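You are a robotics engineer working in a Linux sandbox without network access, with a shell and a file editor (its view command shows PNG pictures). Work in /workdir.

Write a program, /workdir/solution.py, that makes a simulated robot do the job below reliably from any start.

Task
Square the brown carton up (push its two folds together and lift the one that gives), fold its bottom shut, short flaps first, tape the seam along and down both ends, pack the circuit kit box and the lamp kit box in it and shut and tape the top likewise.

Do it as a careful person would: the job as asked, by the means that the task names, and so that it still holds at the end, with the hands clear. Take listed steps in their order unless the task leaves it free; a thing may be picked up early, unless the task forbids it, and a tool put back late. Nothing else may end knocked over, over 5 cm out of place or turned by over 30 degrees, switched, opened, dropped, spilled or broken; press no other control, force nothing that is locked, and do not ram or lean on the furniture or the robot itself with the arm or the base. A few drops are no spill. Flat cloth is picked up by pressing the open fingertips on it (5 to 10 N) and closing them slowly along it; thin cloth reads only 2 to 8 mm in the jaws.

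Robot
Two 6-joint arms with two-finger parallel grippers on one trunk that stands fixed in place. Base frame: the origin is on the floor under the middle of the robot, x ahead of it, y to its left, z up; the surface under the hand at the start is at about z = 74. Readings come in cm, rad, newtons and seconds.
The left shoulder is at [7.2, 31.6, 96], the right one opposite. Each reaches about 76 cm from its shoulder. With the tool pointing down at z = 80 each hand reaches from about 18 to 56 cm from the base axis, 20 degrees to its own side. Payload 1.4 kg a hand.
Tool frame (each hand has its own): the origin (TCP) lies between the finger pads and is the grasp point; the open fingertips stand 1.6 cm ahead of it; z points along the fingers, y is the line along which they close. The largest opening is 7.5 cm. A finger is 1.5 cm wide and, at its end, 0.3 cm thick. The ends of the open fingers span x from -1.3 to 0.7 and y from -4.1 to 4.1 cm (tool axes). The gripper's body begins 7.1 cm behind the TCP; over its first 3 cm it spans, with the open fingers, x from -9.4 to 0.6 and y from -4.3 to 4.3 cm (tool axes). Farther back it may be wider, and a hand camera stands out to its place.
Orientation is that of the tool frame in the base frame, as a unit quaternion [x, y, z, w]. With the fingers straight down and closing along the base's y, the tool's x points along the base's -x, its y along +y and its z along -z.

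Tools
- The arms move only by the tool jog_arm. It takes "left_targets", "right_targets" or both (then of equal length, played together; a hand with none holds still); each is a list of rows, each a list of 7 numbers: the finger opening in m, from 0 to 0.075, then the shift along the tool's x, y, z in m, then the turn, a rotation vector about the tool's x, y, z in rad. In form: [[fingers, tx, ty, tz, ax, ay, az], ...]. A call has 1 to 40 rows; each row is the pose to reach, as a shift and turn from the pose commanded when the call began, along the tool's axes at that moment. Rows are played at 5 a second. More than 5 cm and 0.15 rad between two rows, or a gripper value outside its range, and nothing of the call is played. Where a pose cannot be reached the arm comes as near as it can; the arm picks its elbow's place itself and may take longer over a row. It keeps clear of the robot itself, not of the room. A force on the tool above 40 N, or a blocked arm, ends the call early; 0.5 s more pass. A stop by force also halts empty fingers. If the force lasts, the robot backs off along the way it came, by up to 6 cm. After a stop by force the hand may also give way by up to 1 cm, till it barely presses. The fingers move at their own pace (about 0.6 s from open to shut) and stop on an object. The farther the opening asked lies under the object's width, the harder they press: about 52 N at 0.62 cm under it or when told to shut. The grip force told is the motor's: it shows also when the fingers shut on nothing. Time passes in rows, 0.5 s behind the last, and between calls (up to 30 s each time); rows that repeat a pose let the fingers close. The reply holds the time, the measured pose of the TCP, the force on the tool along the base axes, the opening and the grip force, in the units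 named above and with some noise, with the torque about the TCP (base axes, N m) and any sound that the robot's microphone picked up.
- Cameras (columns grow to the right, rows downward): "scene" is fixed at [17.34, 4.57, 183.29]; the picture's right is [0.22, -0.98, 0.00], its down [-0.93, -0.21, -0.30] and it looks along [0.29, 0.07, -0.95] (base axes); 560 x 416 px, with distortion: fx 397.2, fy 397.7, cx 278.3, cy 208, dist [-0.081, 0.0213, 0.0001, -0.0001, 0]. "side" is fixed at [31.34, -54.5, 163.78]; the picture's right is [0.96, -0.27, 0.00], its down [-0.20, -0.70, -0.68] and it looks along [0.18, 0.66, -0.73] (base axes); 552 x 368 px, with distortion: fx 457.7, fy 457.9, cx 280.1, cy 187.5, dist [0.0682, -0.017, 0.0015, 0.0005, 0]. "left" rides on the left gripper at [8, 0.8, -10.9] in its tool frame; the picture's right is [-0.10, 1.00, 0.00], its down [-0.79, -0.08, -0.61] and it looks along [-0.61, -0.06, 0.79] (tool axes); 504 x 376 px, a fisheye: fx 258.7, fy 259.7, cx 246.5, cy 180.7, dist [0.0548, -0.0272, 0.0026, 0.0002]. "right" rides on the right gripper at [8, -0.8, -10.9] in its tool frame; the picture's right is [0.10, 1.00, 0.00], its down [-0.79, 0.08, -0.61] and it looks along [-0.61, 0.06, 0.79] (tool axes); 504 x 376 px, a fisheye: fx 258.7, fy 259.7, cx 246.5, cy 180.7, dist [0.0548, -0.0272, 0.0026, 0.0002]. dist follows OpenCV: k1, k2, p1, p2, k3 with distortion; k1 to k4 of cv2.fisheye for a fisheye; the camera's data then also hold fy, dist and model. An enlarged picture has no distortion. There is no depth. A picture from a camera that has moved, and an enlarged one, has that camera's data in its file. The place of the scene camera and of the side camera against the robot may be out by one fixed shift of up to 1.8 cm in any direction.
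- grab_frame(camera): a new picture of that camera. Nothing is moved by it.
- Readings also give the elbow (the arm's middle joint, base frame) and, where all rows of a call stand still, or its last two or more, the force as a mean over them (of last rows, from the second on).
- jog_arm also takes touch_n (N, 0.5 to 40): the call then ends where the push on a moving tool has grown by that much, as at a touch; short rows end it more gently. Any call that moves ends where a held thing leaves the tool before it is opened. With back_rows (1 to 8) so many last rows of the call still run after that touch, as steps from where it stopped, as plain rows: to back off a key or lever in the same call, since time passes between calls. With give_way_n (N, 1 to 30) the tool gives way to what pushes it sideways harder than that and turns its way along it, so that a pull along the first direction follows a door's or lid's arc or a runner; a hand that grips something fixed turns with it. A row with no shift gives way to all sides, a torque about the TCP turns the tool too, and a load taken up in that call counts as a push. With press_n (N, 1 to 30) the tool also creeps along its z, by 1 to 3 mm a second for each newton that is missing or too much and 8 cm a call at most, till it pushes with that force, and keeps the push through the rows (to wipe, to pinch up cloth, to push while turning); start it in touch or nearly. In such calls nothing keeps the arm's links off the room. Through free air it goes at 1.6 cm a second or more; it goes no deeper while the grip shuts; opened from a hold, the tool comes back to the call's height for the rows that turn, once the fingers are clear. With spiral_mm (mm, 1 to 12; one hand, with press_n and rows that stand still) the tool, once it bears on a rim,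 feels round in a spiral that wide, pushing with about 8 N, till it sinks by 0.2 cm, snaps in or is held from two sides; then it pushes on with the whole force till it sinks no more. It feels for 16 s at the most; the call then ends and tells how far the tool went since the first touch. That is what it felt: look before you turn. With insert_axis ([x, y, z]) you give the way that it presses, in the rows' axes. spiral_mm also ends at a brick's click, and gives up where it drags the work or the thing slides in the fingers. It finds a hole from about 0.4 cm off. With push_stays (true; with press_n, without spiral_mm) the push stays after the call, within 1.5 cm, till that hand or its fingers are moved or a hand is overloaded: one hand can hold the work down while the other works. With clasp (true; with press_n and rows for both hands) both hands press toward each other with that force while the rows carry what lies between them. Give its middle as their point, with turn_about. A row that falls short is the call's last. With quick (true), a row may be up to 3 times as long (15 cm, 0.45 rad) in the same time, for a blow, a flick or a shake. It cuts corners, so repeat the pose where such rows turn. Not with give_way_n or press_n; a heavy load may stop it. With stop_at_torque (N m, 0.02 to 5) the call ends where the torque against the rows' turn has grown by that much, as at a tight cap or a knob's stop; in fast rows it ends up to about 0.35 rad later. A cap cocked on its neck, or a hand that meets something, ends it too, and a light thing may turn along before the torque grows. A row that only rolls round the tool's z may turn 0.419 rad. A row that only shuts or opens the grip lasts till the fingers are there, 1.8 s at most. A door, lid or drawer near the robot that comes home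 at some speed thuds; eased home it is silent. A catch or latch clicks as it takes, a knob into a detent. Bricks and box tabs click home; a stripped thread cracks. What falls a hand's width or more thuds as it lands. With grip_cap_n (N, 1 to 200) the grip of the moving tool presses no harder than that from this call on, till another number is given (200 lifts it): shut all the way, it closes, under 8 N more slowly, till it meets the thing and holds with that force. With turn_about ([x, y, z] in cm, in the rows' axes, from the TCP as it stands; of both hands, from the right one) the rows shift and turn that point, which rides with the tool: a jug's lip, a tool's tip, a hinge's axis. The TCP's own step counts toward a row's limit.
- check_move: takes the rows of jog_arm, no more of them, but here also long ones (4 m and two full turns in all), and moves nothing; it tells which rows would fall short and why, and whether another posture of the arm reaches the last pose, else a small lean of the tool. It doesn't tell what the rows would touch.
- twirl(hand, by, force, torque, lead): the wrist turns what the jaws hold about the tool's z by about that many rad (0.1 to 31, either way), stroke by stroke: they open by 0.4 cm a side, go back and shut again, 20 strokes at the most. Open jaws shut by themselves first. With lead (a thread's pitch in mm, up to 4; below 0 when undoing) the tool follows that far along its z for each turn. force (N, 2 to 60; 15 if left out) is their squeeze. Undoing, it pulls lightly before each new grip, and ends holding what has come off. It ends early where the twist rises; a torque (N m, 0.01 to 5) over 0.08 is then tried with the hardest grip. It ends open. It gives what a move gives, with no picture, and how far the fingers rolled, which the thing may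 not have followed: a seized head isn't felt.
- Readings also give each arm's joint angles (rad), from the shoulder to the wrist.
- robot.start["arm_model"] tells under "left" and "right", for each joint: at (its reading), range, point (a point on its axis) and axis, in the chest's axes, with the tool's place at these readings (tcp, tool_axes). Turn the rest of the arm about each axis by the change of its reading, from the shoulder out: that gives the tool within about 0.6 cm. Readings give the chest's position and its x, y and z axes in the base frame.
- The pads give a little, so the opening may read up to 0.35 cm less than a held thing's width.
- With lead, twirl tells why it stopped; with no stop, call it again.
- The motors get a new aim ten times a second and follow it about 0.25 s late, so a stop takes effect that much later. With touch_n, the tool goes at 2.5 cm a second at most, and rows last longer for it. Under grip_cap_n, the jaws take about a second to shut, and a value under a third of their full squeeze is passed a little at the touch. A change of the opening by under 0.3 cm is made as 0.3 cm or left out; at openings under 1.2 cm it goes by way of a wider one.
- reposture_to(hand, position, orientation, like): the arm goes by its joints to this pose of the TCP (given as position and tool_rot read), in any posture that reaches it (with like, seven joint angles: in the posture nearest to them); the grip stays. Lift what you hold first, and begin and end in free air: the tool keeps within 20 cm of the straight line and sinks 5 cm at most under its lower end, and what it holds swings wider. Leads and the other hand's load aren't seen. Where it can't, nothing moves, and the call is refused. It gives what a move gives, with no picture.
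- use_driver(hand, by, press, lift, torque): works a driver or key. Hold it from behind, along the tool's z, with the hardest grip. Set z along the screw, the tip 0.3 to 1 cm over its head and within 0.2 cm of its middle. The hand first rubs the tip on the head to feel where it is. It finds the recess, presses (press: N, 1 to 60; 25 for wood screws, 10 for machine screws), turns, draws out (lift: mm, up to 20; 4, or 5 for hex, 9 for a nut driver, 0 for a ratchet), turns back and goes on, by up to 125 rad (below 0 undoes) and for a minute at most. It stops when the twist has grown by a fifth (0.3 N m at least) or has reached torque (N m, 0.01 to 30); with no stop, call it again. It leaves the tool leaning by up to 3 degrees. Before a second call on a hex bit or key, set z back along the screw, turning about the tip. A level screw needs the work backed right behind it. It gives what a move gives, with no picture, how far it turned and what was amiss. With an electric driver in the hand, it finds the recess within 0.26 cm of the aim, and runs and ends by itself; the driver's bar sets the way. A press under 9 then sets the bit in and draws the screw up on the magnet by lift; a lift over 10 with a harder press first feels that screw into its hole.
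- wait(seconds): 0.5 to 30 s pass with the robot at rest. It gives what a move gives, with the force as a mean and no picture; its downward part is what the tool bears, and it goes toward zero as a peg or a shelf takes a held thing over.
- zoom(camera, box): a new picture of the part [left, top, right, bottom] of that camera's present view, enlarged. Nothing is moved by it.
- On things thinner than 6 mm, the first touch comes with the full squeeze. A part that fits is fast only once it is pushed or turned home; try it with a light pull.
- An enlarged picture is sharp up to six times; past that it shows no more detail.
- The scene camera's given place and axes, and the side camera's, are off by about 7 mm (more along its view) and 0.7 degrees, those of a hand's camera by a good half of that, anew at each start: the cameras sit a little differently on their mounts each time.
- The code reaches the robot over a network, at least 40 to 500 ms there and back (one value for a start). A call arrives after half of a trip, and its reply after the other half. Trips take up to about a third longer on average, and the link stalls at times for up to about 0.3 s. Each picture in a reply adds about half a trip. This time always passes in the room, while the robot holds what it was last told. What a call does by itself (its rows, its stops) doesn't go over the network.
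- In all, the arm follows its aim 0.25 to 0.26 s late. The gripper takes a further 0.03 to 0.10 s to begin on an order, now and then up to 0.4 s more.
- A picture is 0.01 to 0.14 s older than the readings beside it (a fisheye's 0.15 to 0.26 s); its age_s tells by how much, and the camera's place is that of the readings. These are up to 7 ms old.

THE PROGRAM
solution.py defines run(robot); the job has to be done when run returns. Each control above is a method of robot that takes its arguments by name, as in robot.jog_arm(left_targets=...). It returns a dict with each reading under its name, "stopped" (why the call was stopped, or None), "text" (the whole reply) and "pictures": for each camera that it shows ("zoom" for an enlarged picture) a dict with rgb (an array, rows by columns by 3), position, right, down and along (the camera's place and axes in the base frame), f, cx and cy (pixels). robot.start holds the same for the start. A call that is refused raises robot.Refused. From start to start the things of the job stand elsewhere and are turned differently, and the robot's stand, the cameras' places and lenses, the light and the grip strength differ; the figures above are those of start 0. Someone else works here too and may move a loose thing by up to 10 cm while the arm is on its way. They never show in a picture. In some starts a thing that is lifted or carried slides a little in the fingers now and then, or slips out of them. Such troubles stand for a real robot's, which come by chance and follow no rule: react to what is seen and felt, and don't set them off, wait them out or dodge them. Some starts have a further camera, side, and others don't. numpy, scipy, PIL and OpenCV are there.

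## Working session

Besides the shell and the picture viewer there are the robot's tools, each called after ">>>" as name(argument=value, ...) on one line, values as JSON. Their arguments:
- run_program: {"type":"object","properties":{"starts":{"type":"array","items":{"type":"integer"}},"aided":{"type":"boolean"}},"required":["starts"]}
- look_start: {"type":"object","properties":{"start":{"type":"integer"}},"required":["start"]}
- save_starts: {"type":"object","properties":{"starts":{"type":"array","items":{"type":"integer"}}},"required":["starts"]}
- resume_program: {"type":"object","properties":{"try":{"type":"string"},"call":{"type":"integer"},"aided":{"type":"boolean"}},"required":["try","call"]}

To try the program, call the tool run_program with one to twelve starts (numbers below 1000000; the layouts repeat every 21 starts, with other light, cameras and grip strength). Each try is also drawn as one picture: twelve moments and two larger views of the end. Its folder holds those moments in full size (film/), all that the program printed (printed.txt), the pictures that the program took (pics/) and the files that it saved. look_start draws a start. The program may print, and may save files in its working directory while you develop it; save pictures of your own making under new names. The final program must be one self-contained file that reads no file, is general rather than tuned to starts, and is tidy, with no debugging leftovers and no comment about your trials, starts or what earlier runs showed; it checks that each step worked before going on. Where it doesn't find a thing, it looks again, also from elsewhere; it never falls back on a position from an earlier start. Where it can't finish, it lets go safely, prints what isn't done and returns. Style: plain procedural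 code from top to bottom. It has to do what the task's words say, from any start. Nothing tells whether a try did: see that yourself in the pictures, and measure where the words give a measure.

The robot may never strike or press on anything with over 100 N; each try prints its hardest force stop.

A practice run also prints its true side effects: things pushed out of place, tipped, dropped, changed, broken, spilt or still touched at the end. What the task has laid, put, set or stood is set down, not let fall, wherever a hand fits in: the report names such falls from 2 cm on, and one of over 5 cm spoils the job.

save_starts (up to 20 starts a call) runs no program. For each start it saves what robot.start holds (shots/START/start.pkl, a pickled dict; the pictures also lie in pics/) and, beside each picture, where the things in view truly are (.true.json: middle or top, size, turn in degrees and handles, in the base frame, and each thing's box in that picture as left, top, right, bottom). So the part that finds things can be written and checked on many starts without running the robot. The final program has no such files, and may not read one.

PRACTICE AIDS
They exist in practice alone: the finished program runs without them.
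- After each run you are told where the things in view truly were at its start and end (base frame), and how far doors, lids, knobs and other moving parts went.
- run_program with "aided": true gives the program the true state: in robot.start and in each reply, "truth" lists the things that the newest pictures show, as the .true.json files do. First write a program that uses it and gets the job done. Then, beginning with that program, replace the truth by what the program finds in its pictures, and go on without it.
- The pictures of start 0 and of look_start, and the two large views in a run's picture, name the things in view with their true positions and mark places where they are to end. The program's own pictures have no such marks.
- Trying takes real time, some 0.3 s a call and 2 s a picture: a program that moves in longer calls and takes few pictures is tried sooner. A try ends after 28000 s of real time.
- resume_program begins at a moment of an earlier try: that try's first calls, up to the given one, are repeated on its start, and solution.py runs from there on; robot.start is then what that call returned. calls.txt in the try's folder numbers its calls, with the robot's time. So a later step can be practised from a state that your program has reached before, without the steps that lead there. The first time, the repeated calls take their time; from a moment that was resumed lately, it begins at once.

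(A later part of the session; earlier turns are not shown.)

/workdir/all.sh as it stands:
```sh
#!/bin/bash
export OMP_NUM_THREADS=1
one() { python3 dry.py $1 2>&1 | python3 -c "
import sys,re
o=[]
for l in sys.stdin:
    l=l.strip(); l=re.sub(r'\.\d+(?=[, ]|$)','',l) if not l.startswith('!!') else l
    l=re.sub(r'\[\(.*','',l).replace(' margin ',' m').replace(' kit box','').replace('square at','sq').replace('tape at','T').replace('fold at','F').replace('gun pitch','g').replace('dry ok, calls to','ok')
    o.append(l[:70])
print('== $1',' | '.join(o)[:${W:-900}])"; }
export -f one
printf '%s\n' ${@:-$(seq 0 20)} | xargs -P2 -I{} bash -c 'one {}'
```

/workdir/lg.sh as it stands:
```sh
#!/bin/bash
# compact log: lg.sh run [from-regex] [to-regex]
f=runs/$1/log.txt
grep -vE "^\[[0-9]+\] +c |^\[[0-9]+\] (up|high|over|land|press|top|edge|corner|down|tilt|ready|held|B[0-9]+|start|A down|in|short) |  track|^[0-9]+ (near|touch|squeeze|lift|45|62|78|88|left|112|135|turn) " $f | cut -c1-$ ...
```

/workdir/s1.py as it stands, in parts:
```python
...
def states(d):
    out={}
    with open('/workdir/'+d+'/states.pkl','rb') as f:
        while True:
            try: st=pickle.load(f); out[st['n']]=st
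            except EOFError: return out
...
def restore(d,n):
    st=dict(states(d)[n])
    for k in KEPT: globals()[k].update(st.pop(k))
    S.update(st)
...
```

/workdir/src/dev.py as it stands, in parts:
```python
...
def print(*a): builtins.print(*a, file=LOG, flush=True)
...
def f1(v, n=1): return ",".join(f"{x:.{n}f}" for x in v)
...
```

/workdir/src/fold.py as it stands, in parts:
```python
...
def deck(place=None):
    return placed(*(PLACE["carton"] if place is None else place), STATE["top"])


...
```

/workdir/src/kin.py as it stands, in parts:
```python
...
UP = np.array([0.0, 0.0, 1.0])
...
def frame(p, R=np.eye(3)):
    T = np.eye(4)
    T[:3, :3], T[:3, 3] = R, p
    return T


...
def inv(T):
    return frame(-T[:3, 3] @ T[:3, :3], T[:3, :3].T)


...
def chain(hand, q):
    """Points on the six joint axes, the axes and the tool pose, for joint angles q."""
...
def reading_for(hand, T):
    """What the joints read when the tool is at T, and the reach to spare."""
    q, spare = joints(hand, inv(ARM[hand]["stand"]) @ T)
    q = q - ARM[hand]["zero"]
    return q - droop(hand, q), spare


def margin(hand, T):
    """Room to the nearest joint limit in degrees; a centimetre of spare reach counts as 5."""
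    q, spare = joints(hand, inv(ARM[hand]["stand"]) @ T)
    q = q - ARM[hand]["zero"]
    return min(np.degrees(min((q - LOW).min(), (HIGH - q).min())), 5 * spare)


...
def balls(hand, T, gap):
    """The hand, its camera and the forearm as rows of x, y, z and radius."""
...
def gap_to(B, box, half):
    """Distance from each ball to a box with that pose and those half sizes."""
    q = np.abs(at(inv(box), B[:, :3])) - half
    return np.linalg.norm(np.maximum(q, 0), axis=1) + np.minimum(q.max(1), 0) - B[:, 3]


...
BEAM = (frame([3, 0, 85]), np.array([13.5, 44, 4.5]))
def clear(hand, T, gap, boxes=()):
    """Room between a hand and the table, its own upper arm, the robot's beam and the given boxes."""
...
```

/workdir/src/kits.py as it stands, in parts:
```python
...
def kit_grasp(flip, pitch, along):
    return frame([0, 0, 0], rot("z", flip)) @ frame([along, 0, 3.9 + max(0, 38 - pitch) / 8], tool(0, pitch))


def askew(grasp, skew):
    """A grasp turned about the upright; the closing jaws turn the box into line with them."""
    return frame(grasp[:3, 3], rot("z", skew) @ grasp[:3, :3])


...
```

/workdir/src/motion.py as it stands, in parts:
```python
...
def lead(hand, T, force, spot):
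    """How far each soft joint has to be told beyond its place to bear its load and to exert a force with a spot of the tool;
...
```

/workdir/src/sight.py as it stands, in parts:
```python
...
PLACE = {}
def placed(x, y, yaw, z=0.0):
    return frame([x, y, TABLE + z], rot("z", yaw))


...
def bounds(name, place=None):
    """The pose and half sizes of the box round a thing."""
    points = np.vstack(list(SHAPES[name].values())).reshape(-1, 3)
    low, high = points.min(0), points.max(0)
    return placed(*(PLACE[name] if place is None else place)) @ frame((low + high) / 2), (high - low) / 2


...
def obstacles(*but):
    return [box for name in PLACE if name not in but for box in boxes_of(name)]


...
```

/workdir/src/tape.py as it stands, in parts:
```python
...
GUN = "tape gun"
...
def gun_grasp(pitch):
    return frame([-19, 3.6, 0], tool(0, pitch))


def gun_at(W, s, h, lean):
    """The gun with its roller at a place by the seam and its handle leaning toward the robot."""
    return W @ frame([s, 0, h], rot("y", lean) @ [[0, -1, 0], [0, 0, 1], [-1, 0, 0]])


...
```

```bash
cd /workdir && W=220 ./lg.sh 097_start14 | sed -n '1,400p' | grep -n -E "====|\*\*|!!|STOP|stop|gun|resync|SHORT|shift|DROP" | head -80; sed -n '455,470p;540,550p' runs/097_start14/calls.txt | cut -c1-260
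```

```text
1:==== [0] find the things
7:==== [39] square the carton up
9:shift circuit kit box right 66.1,-0.7,-42.0 -> 69.0,-33.0,47.3 margin 6 h 2.5 p 28 skew 20
12:[50] ** circuit kit box moved 1.5,0.8,0.1 tilt 0
15:[54] SHORT right 0.3,0.1,0.8 an: row 1 (row 1: the arm can't take that pose from this posture; short by 0.0 cm and 0.052 rad)
16:resync right -0.7,-0.2,-2.4
22:==== [142] stand it bottom up
24:!! [143] right margin 0.3 clear 3.6 [ 26.  11. 174. -82.  16. -83.]
28:==== [151] fold the bottom shut
29:[152] strayed tape gun 23
37:==== [193] tape the bottom
39:gun pitch 66 margin 10.3
40:  confirm tape gun 0.05,0.04,0.16 -0.03,0.27,0.39
61:==== [276] pack the kit boxes
62:[277] strayed tape gun 82
68:shift circuit kit box right 70.0,-32.6,47.7 -> 57.0,-18.0,-11.8 margin 0 h 20 p 35 skew 0
84:shift lamp kit box left 78.7,12.2,-0.1 -> 51.0,-3.0,13.7 margin 16 h 2.5 p 35 skew 0
94:[373] STOP stopped in row 5 (right hand): the held thing left the tool; the commanded pose is now the measured one
95:resync right 0.0,0.0,0.0
96:DROPPED 374 54.9,-1.4,85.9
111:==== [414] fold the top shut
112:[415] strayed tape gun 57
120:==== [456] tape the top
122:gun pitch 36 margin 5.3
123:!! [463] right margin 12.1 clear -0.0 [-40.  -4. 162. -32.  13. -13.]
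124:[464] STOP stopped in row 14 (right hand): the force on the tool passed its limit at 128 N (the readings are from after the stop) (hand on the robot's body); the
125:resync right 0.0,0.0,0.0
126:  confirm tape gun -0.11,-0.07,-0.28 -0.30,0.55,0.08
127:!! [467] right margin 9.6 clear -1.0 [-39.   1. 165. -39.  13. -13.]
128:[468] SHORT right -1.3,0.1,2.2 an: row 1 (row 1: the arm would meet the robot's body; short by 0.9 cm and 0.052 rad)
129:!! [468] right margin 8.0 clear -0.3 [-39.  19. 166. -58.  13. -13.]
130:[469] SHORT right -1.3,0.1,7.7 an: row 1 (row 1: the arm would meet the robot's body; short by 0.8 cm and 0.0 rad)
131:!! [469] right margin 8.2 clear -1.0 [-39.  26. 166. -66.  13. -13.]
132:[470] SHORT right -1.3,0.0,7.7 an: row 1 (row 1: the arm would meet the robot's body; short by 2.7 cm and 0.052 rad)
134:!! [470] right margin 8.2 clear -1.0 [-39.  26. 166. -66.  13. -13.]
135:[471] SHORT right -1.3,0.1,7.7 an: row 1 (row 1: the arm would meet the robot's body; short by 2.6 cm and 0.052 rad)
136:!! [471] right margin 10.9 clear -0.8 [-39.  -5. 163. -32.  13. -13.]
137:[472] SHORT right -1.3,0.0,0.7 an: row 1 (row 1: the arm would meet the robot's body; short by 0.8 cm and 0.07 rad)
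138:gun pitch 45 margin 5.6
139:!! [473] right margin 15.5 clear -0.3 [-39. -16. 159. -16.  13. -13.]
140:  confirm tape gun 0.00,0.03,0.07 0.22,0.53,0.81
141:!! [476] right margin 18.8 clear 0.1 [-38.  -0. 156. -20.  10. -14.]
142:[477] SHORT right -1.5,0.5,0.7 an: row 5 (row 5: the arm would meet the robot's body; short by 0.6 cm and 0.035 rad)
143:!! [477] right margin 15.7 clear 0.1 [-38.  18. 159. -41.  10. -14.]
144:[478] SHORT right -1.4,0.5,6.2 an: row 1 (row 1: the arm would meet the robot's body; short by 0.7 cm and 0.0 rad)
145:!! [478] right margin 15.7 clear -0.6 [-38.  18. 159. -41.  10. -14.]
146:[479] SHORT right -1.4,0.5,6.2 an: row 1 (row 1: the arm would meet the robot's body; short by 2.2 cm and 0.035 rad)
148:!! [479] right margin 15.7 clear -0.6 [-38.  18. 159. -41.  10. -14.]
149:[480] SHORT right -1.4,0.5,6.2 an: row 1 (row 1: the arm would meet the robot's body; short by 2.2 cm and 0.035 rad)
150:!! [480] right margin 20.3 clear -0.5 [-38.  -4. 154. -14.  10. -14.]
151:gun pitch 45 margin 5.6
152:!! [482] right margin 20.5 clear 0.1 [-38.  -4. 154. -14.  10. -14.]
154:  confirm tape gun -0.02,0.01,-0.02 0.06,0.48,0.36
155:!! [485] right margin 18.5 clear 0.1 [-38.  -0. 156. -20.  10. -14.]
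156:!! [486] right margin 15.5 clear 0.1 [-38.  18. 159. -41.  10. -14.]
159:!! [490] right margin 15.8 clear 0.1 [-38.  13. 159. -36.  10. -14.]
175:!! [545] right margin 12.4 clear -0.6 [-39.   9. 162. -38.  11. -14.]
176:[546] STOP stopped in row 21 (right hand): the force on the tool passed its limit at 101 N (the readings are from after the stop) (hand on the robot's body); the
177:resync right 0.0,0.0,0.0
178:!! [547] right margin 11.8 clear -1.6 [-39.  20. 163. -50.  11. -14.]
179:[548] SHORT right -1.5,0.3,6.7 an: row 1 (row 1: the arm would meet the robot's body; short by 0.4 cm and 0.017 rad)
180:!! [548] right margin 18.2 clear -1.7 [-39.  -7. 156. -10.   9. -13.]
181:!! [549] right margin 18.2 clear -1.7 [-39.  -7. 156. -10.   9. -13.]
182:[550] ** tape gun moved -1.6,-2.8,-6.1 tilt 0
183:!! [550] right margin 20.1 clear -1.7 [-39. -11. 154.  -5.   9. -13.]
184:resync left -1.9,-0.9,-2.9
185:resync right 0.2,0.1,-0.1
455 939.4 s jog_arm
456 939.5 s zoom
457 939.8 s zoom
458 944.0 s jog_arm
459 945.0 s jog_arm
460 948.2 s jog_arm
461 949.3 s jog_arm
462 949.4 s zoom
463 949.6 s zoom
464 953.6 s jog_arm
465 954.4 s reposture_to
466 954.5 s zoom
467 954.7 s grab_frame
468 955.8 s jog_arm
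469 956.6 s jog_arm
470 957.9 s jog_arm
540 1059.2 s jog_arm
541 1061.2 s jog_arm
542 1061.3 s grab_frame
543 1065.0 s jog_arm
544 1066.8 s jog_arm
545 1069.6 s jog_arm
546 1074.3 s jog_arm
547 1075.1 s reposture_to
548 1076.0 s jog_arm
549 1076.8 s jog_arm
550 1078.4 s jog_arm
```

```bash
cd /workdir && grep -nE "tape at|gun pitch|fold at|line up" runs/097_start14/log.txt; cat s1.py; ls runs/097_start14/film | head -20
```

```text
61:fold at 47.0,-14.0,-105.0 margin 12.0
82:tape at 43.5,-19.3,-188.0,66.0 margin 11.3
106:gun pitch 66 margin 10.3
173:fold at 40.0,-8.0,-125.0 margin -0.6
250:fold at 44.0,-22.0,-95.0 margin 12.0
266:tape at 45.5,-15.6,-176.0,60.0 margin 6.2
290:gun pitch 36 margin 5.3
306:gun pitch 45 margin 5.6
319:gun pitch 45 margin 5.6
import os
_src=''.join(open('/workdir/src/'+f).read() for f in open('/workdir/src/ORDER').read().split()); os.chdir('/tmp'); exec(_src)
import builtins; print=builtins.print
def states(d):
    out={}
    with open('/workdir/'+d+'/states.pkl','rb') as f:
        while True:
            try: st=pickle.load(f); out[st['n']]=st
            except EOFError: return out
def rechroma(pics):
    for p in pics:
        logs=np.log(cv2.GaussianBlur(p["rgb"].astype(np.float32), (0, 0), 1.0) + 4); p['chroma']=logs[..., ::2] - logs[..., 1:2]
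def overlay(pics,parts,out='/workdir/v/a.jpg',cols=4,w=400):
    ims=[]
    for p in pics:
        im=np.clip(p['rgb'][...,::-1]*1.3,0,255).astype(np.uint8).copy()
        for c,f in parts:
            i,n,o,_=outline(p,c,f,10); xy=project(p,dots(f))[i]
            for a,b,d in zip(xy,n,o): cv2.line(im,tuple(a.astype(int)),tuple((a+b*d*4).astype(int)),(255,0,0),2); cv2.circle(im,tuple(a.astype(int)),2,(255,255,255),-1)
        ims.append(cv2.resize(im,(w,w*3//4),interpolation=cv2.INTER_AREA))
    ims+= [ims[0]*0]*(-len(ims)%cols)
    cv2.imwrite(out,np.vstack([np.hstack(ims[i:i+cols]) for i in range(0,len(ims),cols)]))
def true_places(truth):
    c=truth['brown carton']; y=np.radians(c['yaw']); g=truth['red tape gun']
    return np.array([[c['centre'][0]+7.5*np.cos(y),c['centre'][1]+7.5*np.sin(y),c['yaw']]]+[(*truth[n]['centre'][:2],truth[n]['yaw']) for n in ('circuit kit box','lamp kit box')]+[[*at(placed(*g['centre'][:2],g['yaw']),[14.15,-5.2,0])[:2],g['yaw']]])
import json,glob
def restore(d,n):
    st=dict(states(d)[n])
    for k in KEPT: globals()[k].update(st.pop(k))
    S.update(st)
def pic(path):
    path='/workdir/'+path; shot=json.load(open(path[:-4]+'.json')); shot['rgb']=cv2.imread(path)[...,::-1].copy(); cam=path[:-4].split('_')[-1]
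    global call; old=call; call=lambda name,**k:{'pictures':{cam:shot}}
    try: return _look('scene' if cam=='zoom' else cam)
    finally: call=old
def pics_of(d):
    L=[int(l.split()[0]) for l in open('/workdir/'+d+'/calls.txt') if 'grab_frame' in l or 'zoom' in l]
    fs=[f[9:] for f in sorted(glob.glob(f'/workdir/{d}/pics/*.png'),key=lambda f:int(f.split('/')[-1].split('_')[0])) if not f.split('/')[-1].startswith('000')]
    return dict(zip(L[::-1],fs[::-1]))
00_0s.png
01_38s.png
02_80s.png
03_121s.png
04_179s.png
05_256s.png
06_347s.png
07_488s.png
08_671s.png
09_881s.png
10_979s.png
11_1099s.png
```

View /workdir/start0/pics/000_side.png

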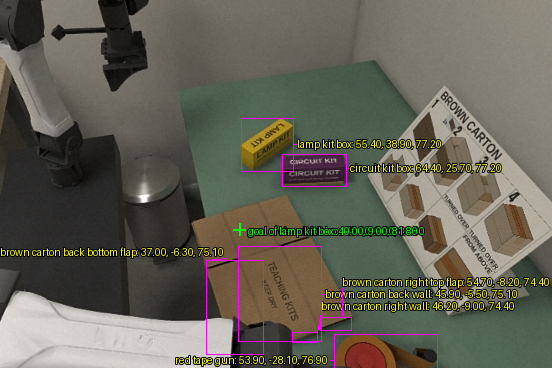

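```bash
cd /workdir && cat > /tmp/a.py <<'E'
exec(open('/workdir/s1.py').read())
restore('runs/097_start14',462)
print(PLACE[GUN],PLACE['carton'],S['top'])
W=deck()
for pitch in range(33,76,3):
    g=gun_grasp(pitch); out=[]
    for s, h, lean, push in ((-13.4, -4.2, 17, 0), (13.4, 1.5, 52, 0), (13, -2.5, 54, 0), (12.5, -5, 50, -10), (-12.5, -4.2, 17, 11)):
        T = gun_at(W, s, h, lean) @ g
        sent = chain("right", reading_for("right", T)[0] + lead("right", T, push * W[:3, 0], inv(g)[:3, 3]))[2]
        out.append(min(margin('right',T),margin("right", sent) + 3, 5 * clear("right", sent, 2.2, [(BEAM[0], BEAM[1] + 2)]) + 1))
    Ts=[placed(*PLACE[GUN], z) @ g for z in (2.9,5.5,8.4,10,15,17)]
    print(pitch,f1(out,0),'| m',f1([margin('right',T) for T in Ts],0),'beam',f1([gap_to(balls('right',T,5),*BEAM).min() for T in Ts]),'clear',f1([clear('right',T,5) for T in Ts]))
T=placed(*PLACE[GUN], 8.4) @ gun_grasp(36); B=balls('right',T,5); d=gap_to(B,*BEAM); print(np.c_[B,d][np.argsort(d)[:4]])
E
python3 /tmp/a.py
```

```text
[ 47.36 -58.91 -24.12] [  45.38  -17.   -174.46] 10.7
33 11,19,6,9,8 | m 8,7,8,9,15,19 beam -0.4,0.9,-0.0,-0.0,-0.0,0.0 clear -0.4,0.9,-0.0,-0.0,-0.0,0.0
36 11,20,6,10,9 | m 9,9,11,12,18,22 beam 0.6,0.4,-0.1,-0.1,-0.1,0.4 clear 0.6,0.4,-0.1,-0.1,-0.1,0.4
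39 10,19,7,10,9 | m 11,12,13,15,21,25 beam 1.6,0.0,-0.1,-0.1,-0.1,0.9 clear 1.6,0.0,-0.1,-0.1,-0.1,0.9
42 10,18,8,11,9 | m 13,14,16,18,24,28 beam 1.2,-0.0,-0.0,-0.0,0.1,1.5 clear 1.2,-0.0,-0.0,-0.0,0.1,1.5
45 9,17,8,11,8 | m 16,17,19,21,27,31 beam 0.7,0.1,0.1,0.1,0.6,2.2 clear 0.7,0.1,0.1,0.1,0.6,2.2
48 9,13,5,9,8 | m 18,20,22,23,30,34 beam 0.4,0.2,0.2,0.2,1.2,2.9 clear 0.4,0.2,0.2,0.2,1.2,2.9
51 8,9,2,6,7 | m 21,22,25,26,33,37 beam 0.3,0.3,0.3,0.3,1.9,3.6 clear 0.3,0.3,0.3,0.3,1.9,3.6
54 7,5,-0,4,6 | m 24,25,28,30,36,40 beam 0.5,0.5,0.5,0.5,2.6,4.4 clear 0.5,0.5,0.5,0.5,2.6,4.4
57 6,2,-3,2,5 | m 27,28,31,33,39,43 beam 0.7,0.7,0.7,0.7,3.3,5.1 clear 0.7,0.7,0.7,0.7,3.3,5.1
60 4,-1,-5,-0,3 | m 30,31,34,36,42,46 beam 1.0,1.0,1.0,1.0,4.0,5.9 clear 1.0,1.0,1.0,1.0,4.0,5.9
63 3,-4,-7,-2,1 | m 33,34,37,39,46,49 beam 1.2,1.2,1.2,1.3,4.8,6.6 clear 1.2,1.2,1.2,1.3,4.8,6.6
66 -2,-7,-9,-3,-2 | m 36,38,40,42,49,52 beam 1.6,1.6,1.6,1.9,5.5,7.3 clear 1.6,1.6,1.6,1.9,5.5,7.3
69 -9,-10,-11,-4,-7 | m 39,41,43,45,52,49 beam 1.9,1.9,1.9,2.5,6.2,8.1 clear 1.9,1.9,1.9,2.5,6.2,8.1
72 -13,-12,-13,-4,-14 | m 42,44,46,48,50,45 beam 2.3,2.3,2.4,3.1,7.0,8.8 clear 2.3,2.3,2.4,3.1,7.0,8.8
75 -17,-14,-15,-5,-18 | m 46,47,50,51,46,42 beam 2.7,2.7,3.0,3.8,7.7,9.5 clear 2.7,2.7,3.0,3.8,7.7,9.5
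[[ 18.14 -42.76  82.14   1.7   -0.06]
 [ 20.14 -43.66  85.     0.7    2.94]
 [ 21.75 -44.38  87.42   0.7    4.56]
 [ 22.04 -43.63  95.36   3.2    4.87]]
```

```bash
cd /workdir && sed -n '/^def in_the_way/,/^def drag/p' src/square.py; W=900 ./all.sh 14 16; grep -E "shift|square at|pack|DROP|Stopped|fold at" runs/097_start1[46]/log.txt | cut -c1-170
```

```text
def in_the_way(box, place):
    """By how much a box is too near the flat carton's way to a place, or the left hand and the leaning wall there."""
    now, C = placed(*PLACE["carton"]), placed(*place)
    free = min(clear("left", T, 0, [box]) for T in backstop_poses(C))
    if sum(apart(now, C)) > 0.01:
        free = min([free] + [distance(rim(blend(now, C, s) @ frame(3 * UP), 18.4, 12.7), [box]) for s in (0.25, 0.5, 0.75, 1)])
    return max(0, 1.5 - min(free, distance(rim(C @ frame([-21, 0, 3]), 4, 12.7), [box])))


def squaring_place():
    """Where the flat carton is best squared up: where it lies, unless a place nearby is much better."""
    now = PLACE["carton"]
    near = [name for name in KITS if min(np.linalg.norm(PLACE[name][:2] - BASE[hand][:2]) for hand in HANDS) < 69]
    fixed = obstacles("carton", *near)

    def score(place, least):
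        C = placed(*place)
        fits = min(5 * room(rim(C @ frame([0, 3.5, 0]), 18.4, 9.2)) + 5, 5 * room(at(C, [[-19.5, -2, 0]])) - 7,
                   5 * distance(rim(C @ frame([-3, 0, 3]), 21.4, 12.7), fixed) + 3)
        if fits > least:
            fits = min(fits, ease("left", backstop_poses(C), 0, fixed, least))
        if fits > least:
            fits = min(fits, ease("right", [cage(C, 20, 1, 10)[0], opened(C, 90)[0], opened(C, 135)[0]], 7.5, fixed, least))
        for out in (0, 6):
            if fits > least:
                fits = min(fits, out + ease("right", [frame(-out * C[:3, 1]) @ C @ LYING @ FIRST_PINCH], 4, fixed, least - out))
        return fits - 1.5 * sum(in_the_way(bounds(name), place) > 0.5 for name in near if fits > least)

    options = [(3 + np.hypot(x - now[0], y - now[1]) / 8 + abs(yaw - now[2]) / 30, (x, y, yaw))
               for x in range(42, 59, 2) for y in range(-26, 12, 2) for yaw in range(-135, -65, 7)]
    place, fits = choose([(0, tuple(now))] + options, score)
    print("square at", f1(now), "->", f1(place), "margin", round(fits)) #D
    return np.array(place, float)


def make_room(place):
    """Set aside the kit boxes that are in the way of the carton and of the left hand."""
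    for _ in range(6):
        names = [name for name in KITS if in_the_way(bounds(name), place) > 0.7]
        if not names:
            return
        name = max(names, key=lambda name: np.linalg.norm(PLACE[name][:2] - place[:2]))
        shift_kit(name, lambda spot: 8 * in_the_way(bounds(name, spot), place) + in_work_area(spot))
    raise Stuck("the kit boxes could not be set aside")


def drag(place):
== 14 sq 49,-23,-114 -> 48,-18,-114 m10 | shift circuit left 65,0,-42 -> 66,12,-66 m7 h 2 p 45 skew 0 | drag ((-14, 3, 0), (8, -3, 0)) m12 | F 49,-10,-105 m12 | T 42,-16,-184,66 m10 | g 63 m9 | F 38,-10,-125 m2 | slide (-1, 60) m12 | pack circuit right 68 m-100  | shift circuit left 66,12,-66 -> 51,-6,-88 m18 h 2 p 45 skew 0 | pack circuit right 68 m11  | carry 10 m12 | pack lamp right 68 m-148  | shift lamp left 78,13,-180 -> 51,-3,-166 m16 h 2 p 35 skew 0 | pack lamp right 68 m9  | carry 10 m12 | F 44,-22,-95 m12 | slide (-1, 60) m12 | T 44,-9,-168,54 m5 | g 63 m6 | ok 301
== 16 sq 44,-23,-117 -> 48,-18,-114 m10 | shift circuit right 67,-8,-42 -> 69,-18,60 m16 h 2 p 35 skew 20 | drag ((-14, -9, 0), (8, 9, 0)) m12 | F 46,-18,-105 m6 | !! [45] right m-4.4 clear 17.4 [-11.  40.  44.  92.  45. -85.] | !! [46] right m-2.4 clear 16.1 [-11.  40.  40.  90.  45. -85.] | T 47,-18,-188,54 m6 | g 57 m10 | !! [103] left m-0.6 clear 15.8 [-37.  68.  18.  50. -23. -67.] | !! [123] left m-0.6 clear 15.8 [-37.  68.  18.  50. -23. -67.] | F 43,-8,-125 m-5 | slide (-1, 60) m12 | pack circuit right 88 m-47  | shift circuit right 69,-18,60 -> 57,-18,-11 m0 h 20 p 35 skew 0 | pack circuit right 68 m9  | carry 10 m12 | pack lamp right 88 m-111  | shift lamp left 73,2,123 -> 54,-12,138 m16 h 2 p 35 skew 20 | pack lamp right 68 m10  | carry 10 m12 | F 49,-20,-95 m12 | slide (-1, 60) m12 | T 47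,-18,-180,48 m6 | g 60 m7 | ok 301
runs/097_start14/log.txt:square at 50.0,-24.8,-114.1 -> 52.0,-20.0,-107.0 margin 10
runs/097_start14/log.txt:shift circuit kit box right 66.1,-0.7,-42.0 -> 69.0,-33.0,47.3 margin 6 h 2.5 p 28 skew 20
runs/097_start14/log.txt:square at 51.7,-19.6,-105.3 -> 51.7,-19.6,-105.3 margin 12
runs/097_start14/log.txt:square at 51.5,-19.8,-105.1 -> 51.5,-19.8,-105.1 margin 11
runs/097_start14/log.txt:fold at 47.0,-14.0,-105.0 margin 12.0
runs/097_start14/log.txt:==== [276] pack the kit boxes
runs/097_start14/log.txt:fold at 40.0,-8.0,-125.0 margin -0.6
runs/097_start14/log.txt:pack circuit kit box right 68 margin -49 [('r', 78, 12), ('r', 68, 12)]
runs/097_start14/log.txt:shift circuit kit box right 70.0,-32.6,47.7 -> 57.0,-18.0,-11.8 margin 0 h 20 p 35 skew 0
runs/097_start14/log.txt:pack circuit kit box right 68 margin 7 [('r', 78, 12), ('r', 68, 12)]
runs/097_start14/log.txt:pack lamp kit box right 68 margin -147 [('r', 78, 12), ('r', 68, 12)]
runs/097_start14/log.txt:shift lamp kit box left 78.7,12.2,-0.1 -> 51.0,-3.0,13.7 margin 16 h 2.5 p 35 skew 0
runs/097_start14/log.txt:pack lamp kit box right 68 margin 8 [('r', 78, 12), ('r', 68, 12)]
runs/097_start14/log.txt:DROPPED 374 54.9,-1.4,85.9
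runs/097_start14/log.txt:pack lamp kit box right 68 margin 5 [('r', 78, 12), ('r', 68, 12)]
runs/097_start14/log.txt:fold at 44.0,-22.0,-95.0 margin 12.0
runs/097_start16/log.txt:square at 44.4,-24.8,-117.7 -> 48.0,-20.0,-114.0 margin 8
runs/097_start16/log.txt:shift circuit kit box right 67.0,-9.9,-42.6 -> 69.0,-27.0,27.7 margin 18 h 2.5 p 45 skew 20
runs/097_start16/log.txt:fold at 44.0,-20.0,-105.0 margin 7.2
runs/097_start16/log.txt:==== [228] pack the kit boxes
runs/097_start16/log.txt:fold at 38.0,-12.0,-125.0 margin -7.7
runs/097_start16/log.txt:pack circuit kit box right 88 margin -43 [('r', 88, 8), ('r', 78, 12), ('r', 68, 12)]
runs/097_start16/log.txt:shift circuit kit box right 70.0,-26.8,27.3 -> 57.0,-15.0,16.4 margin -1 h 20 p 45 skew 0
runs/097_start16/log.txt:DROPPED 269 67.8,-27.5,89.0
runs/097_start16/log.txt:pack circuit kit box right 68 margin -37 [('r', 78, 12), ('r', 68, 12)]
runs/097_start16/log.txt:Stopped: the circuit kit box cannot be moved. Not done: pack the kit boxes, fold the top shut, tape the top.
```

View /workdir/shots/16/pics/000_scene.png

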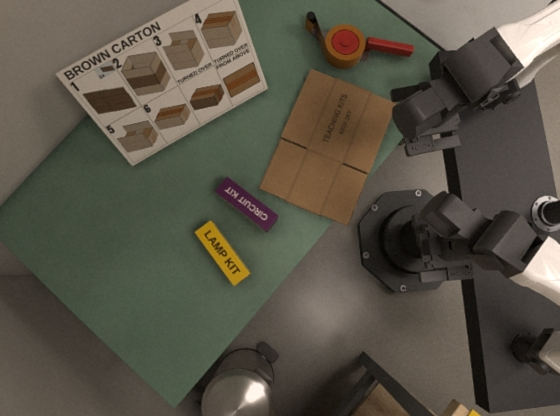

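```bash
cd /workdir && cat > /tmp/a.py <<'E'
exec(open('/workdir/s1.py').read())
st=states('runs/097_start16'); n=max(k for k in st if k<285); restore('runs/097_start16',277)
print({k:f1(v) for k,v in PLACE.items()},S['top'])
name='circuit kit box'
A, others = placed(*PLACE[name]), obstacles(name)
print(bounds('carton'))
for hand in ['right']:
  for flip in (0,180):
    for pitch in (55,45,35,28):
      o=[]
      for along, skew in ((0, 0), (-3, 0), (-5.5, 0), (-7, 0), (-6.5, -20), (-6.5, 20)):
        Ts=[frame(z*UP)@A@askew(kit_grasp(flip,pitch,along),skew) for z in (0,3)]
        o.append(f"{min(margin(hand,T) for T in Ts):.0f}/{min(clear(hand,T,7.5,others) for T in Ts):.1f}")
      print(flip,pitch,o)
E
python3 /tmp/a.py; sed -n '/^def standing(/,/^def fold_short/p' src/fold.py
```

```text
{'carton': '48.4,-33.9,-182.4', 'circuit kit box': '68.0,-26.4,30.0', 'lamp kit box': '73.9,1.6,-57.9', 'tape gun': '46.5,-60.4,-14.8'} 10.7
(array([[ -1.  ,  -0.04,   0.  ,  48.38],
       [  0.04,  -1.  ,   0.  , -33.86],
       [  0.  ,   0.  ,   1.  ,  83.05],
       [  0.  ,   0.  ,   0.  ,   1.  ]]), array([11.25,  7.8 ,  9.05]))
0 55 ['3/-4.7', '15/-7.2', '25/-6.9', '31/-6.7', '36/-8.4', '17/-4.4']
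0 45 ['20/-5.1', '33/-7.7', '43/-6.6', '49/-6.2', '55/-8.5', '29/-5.0']
0 35 ['36/-5.2', '48/-7.8', '57/-6.7', '56/-6.8', '63/-8.5', '41/-5.5']
0 28 ['45/-5.1', '55/-7.6', '54/-6.6', '53/-6.6', '50/-7.6', '35/-5.8']
180 55 ['-89/-1.6', '-102/-0.7', '-114/0.0', '-121/0.4', '-122/-1.2', '-110/1.8']
180 45 ['-105/-1.0', '-119/-0.2', '-131/0.5', '-138/0.9', '-140/-1.3', '-125/1.6']
180 35 ['-120/-0.6', '-134/0.1', '-146/0.2', '-153/0.3', '-155/-1.4', '-139/1.0']
180 28 ['-130/-0.5', '-144/-0.4', '-155/-0.2', '-162/-0.2', '-165/-1.5', '-148/0.9']
def standing(top, short, first, second):
    """The standing carton with its upper flaps at these angles."""
    faces = list(block([-11.2, -7.7, 0], [11.2, 7.7, top]))
    for turn, angle, hinge, half in ((0, first, 7.8, 11), (180, second, 7.8, 11), (90, short, 11.25, 7.3), (270, short, 11.25, 7.3)):
        flap = frame(top * UP, rot("z", turn)) @ frame([0, hinge, 0], rot("x", angle))
        faces.append(at(flap, [[-half, 0, 0], [half, 0, 0], [half, 0, 7.4], [-half, 0, 7.4]]))
    return {"card": np.array(faces)}


def set_carton(top, *flaps):
    STATE["top"], SHAPES["carton"] = top, standing(top, *flaps)


def deck(place=None):
    return placed(*(PLACE["carton"] if place is None else place), STATE["top"])


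def see_flaps(short, *guesses):
    """Look at the standing carton, whose long flaps should be near one of these pairs of angles; gives their angles."""
    set_carton(STATE["top"], short, *guesses[0])
    if DRY: return guesses[0] #D
    for _ in range(2):
        picture = look("scene", deck()[:3, 3] - 3 * UP, 26)
        fits = [fit([picture], lambda v: moved(standing(STATE["top"], short, *v[3:]), v[:3]), [*PLACE["carton"], *guess], [3, 3, 10] + [10 if any(guess) else 2] * 2)
                for guess in guesses]
        values, doubt, share = max(fits, key=lambda f: f[2])
        print("flaps", f1(values), f1(doubt, 2), round(share, 2)); parts() #D
        if share > 0.5 and (doubt[:3] < [0.3, 0.3, 1.5]).all():
            PLACE["carton"] = values[:3]
            set_carton(STATE["top"], short, *np.clip(values[3:], 0, 90))
            break
        find("carton")
    return values[3:]


def on_arc(angle, radius, off):
    """How far inward and up from a flap's hinge a point is that lies so far out along the flap and off its outer face."""
    a = np.radians(angle)
    return radius * np.sin(a) - off * np.cos(a), radius * np.cos(a) + off * np.sin(a)


def on_short(W, hand, angle):
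    """Shut fingertips on a short flap: aslant at first, so that they do not slip and let the walls skew, then along the seam."""
    inward, up = on_arc(angle, 5.2, 0.4)
    slant = np.clip((85 - angle) / 40, 0, 1)
    R = tool(20 + 38 * slant, 46) if hand == "left" else tool(180 - 58 * slant, 60 - 14 * slant)
    return W @ tip([SIGN[hand] * (11 - inward), 0, up - 0.2], R, (0.3, 0, 1.6)), 0


def in_corner(W, s, h, roll, opening, off):
    """The right hand with one fingertip in the corner between the short flap and the first long flap, the other outside."""
    return W @ tip([s, 7.45 - off, h], rot("x", roll) @ tool(180, 60), (0.6, opening / 2 + 0.15, 1.6)), opening


def on_wall(W, out, h=-1.5):
    """The open left fingertips by the wall under the second long flap."""
    return W @ tip([3, -7.7 - out, h], tool(90, 25), (-1.0, 0, 1.6)), 7


def astride(W, angle, press=None, side=0.0):
    """The right hand with one fingertip on the first long flap and the other outside its wall."""
    inward, up = on_arc(angle, 5.3, 0.3)
    spot, a = np.array([0.6, 3.15, 1.6]), np.radians(angle)
    force = np.array([0, -np.cos(a), -np.sin(a)]) * (max(0, angle - 25) / 8 if press is None else press) + [0, -side, 0]
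    return W @ tip([3, 7.6 - inward, up + 0.2], rot("x", -18) @ tool(180, 55), spot), 5.9, W[:3, :3] @ force, spot


def poke(W, angle):
    """The left fingertips on the second long flap."""
    inward, up = on_arc(angle, 6 - angle / 150, 0.5)
    return W @ tip([3, inward - 7.6, up + 0.2], tool(109, 12 + 0.35 * max(angle, 0))), 0


def across(W, h, opening, press=0.0, s=3.5):
    """The left fingertips on both sides of the seam."""
    return W @ tip([s, 0, h], tool(165, 35), (0.6, 0, 1.6)), opening, -press * UP


def fold_short(farthest):
```

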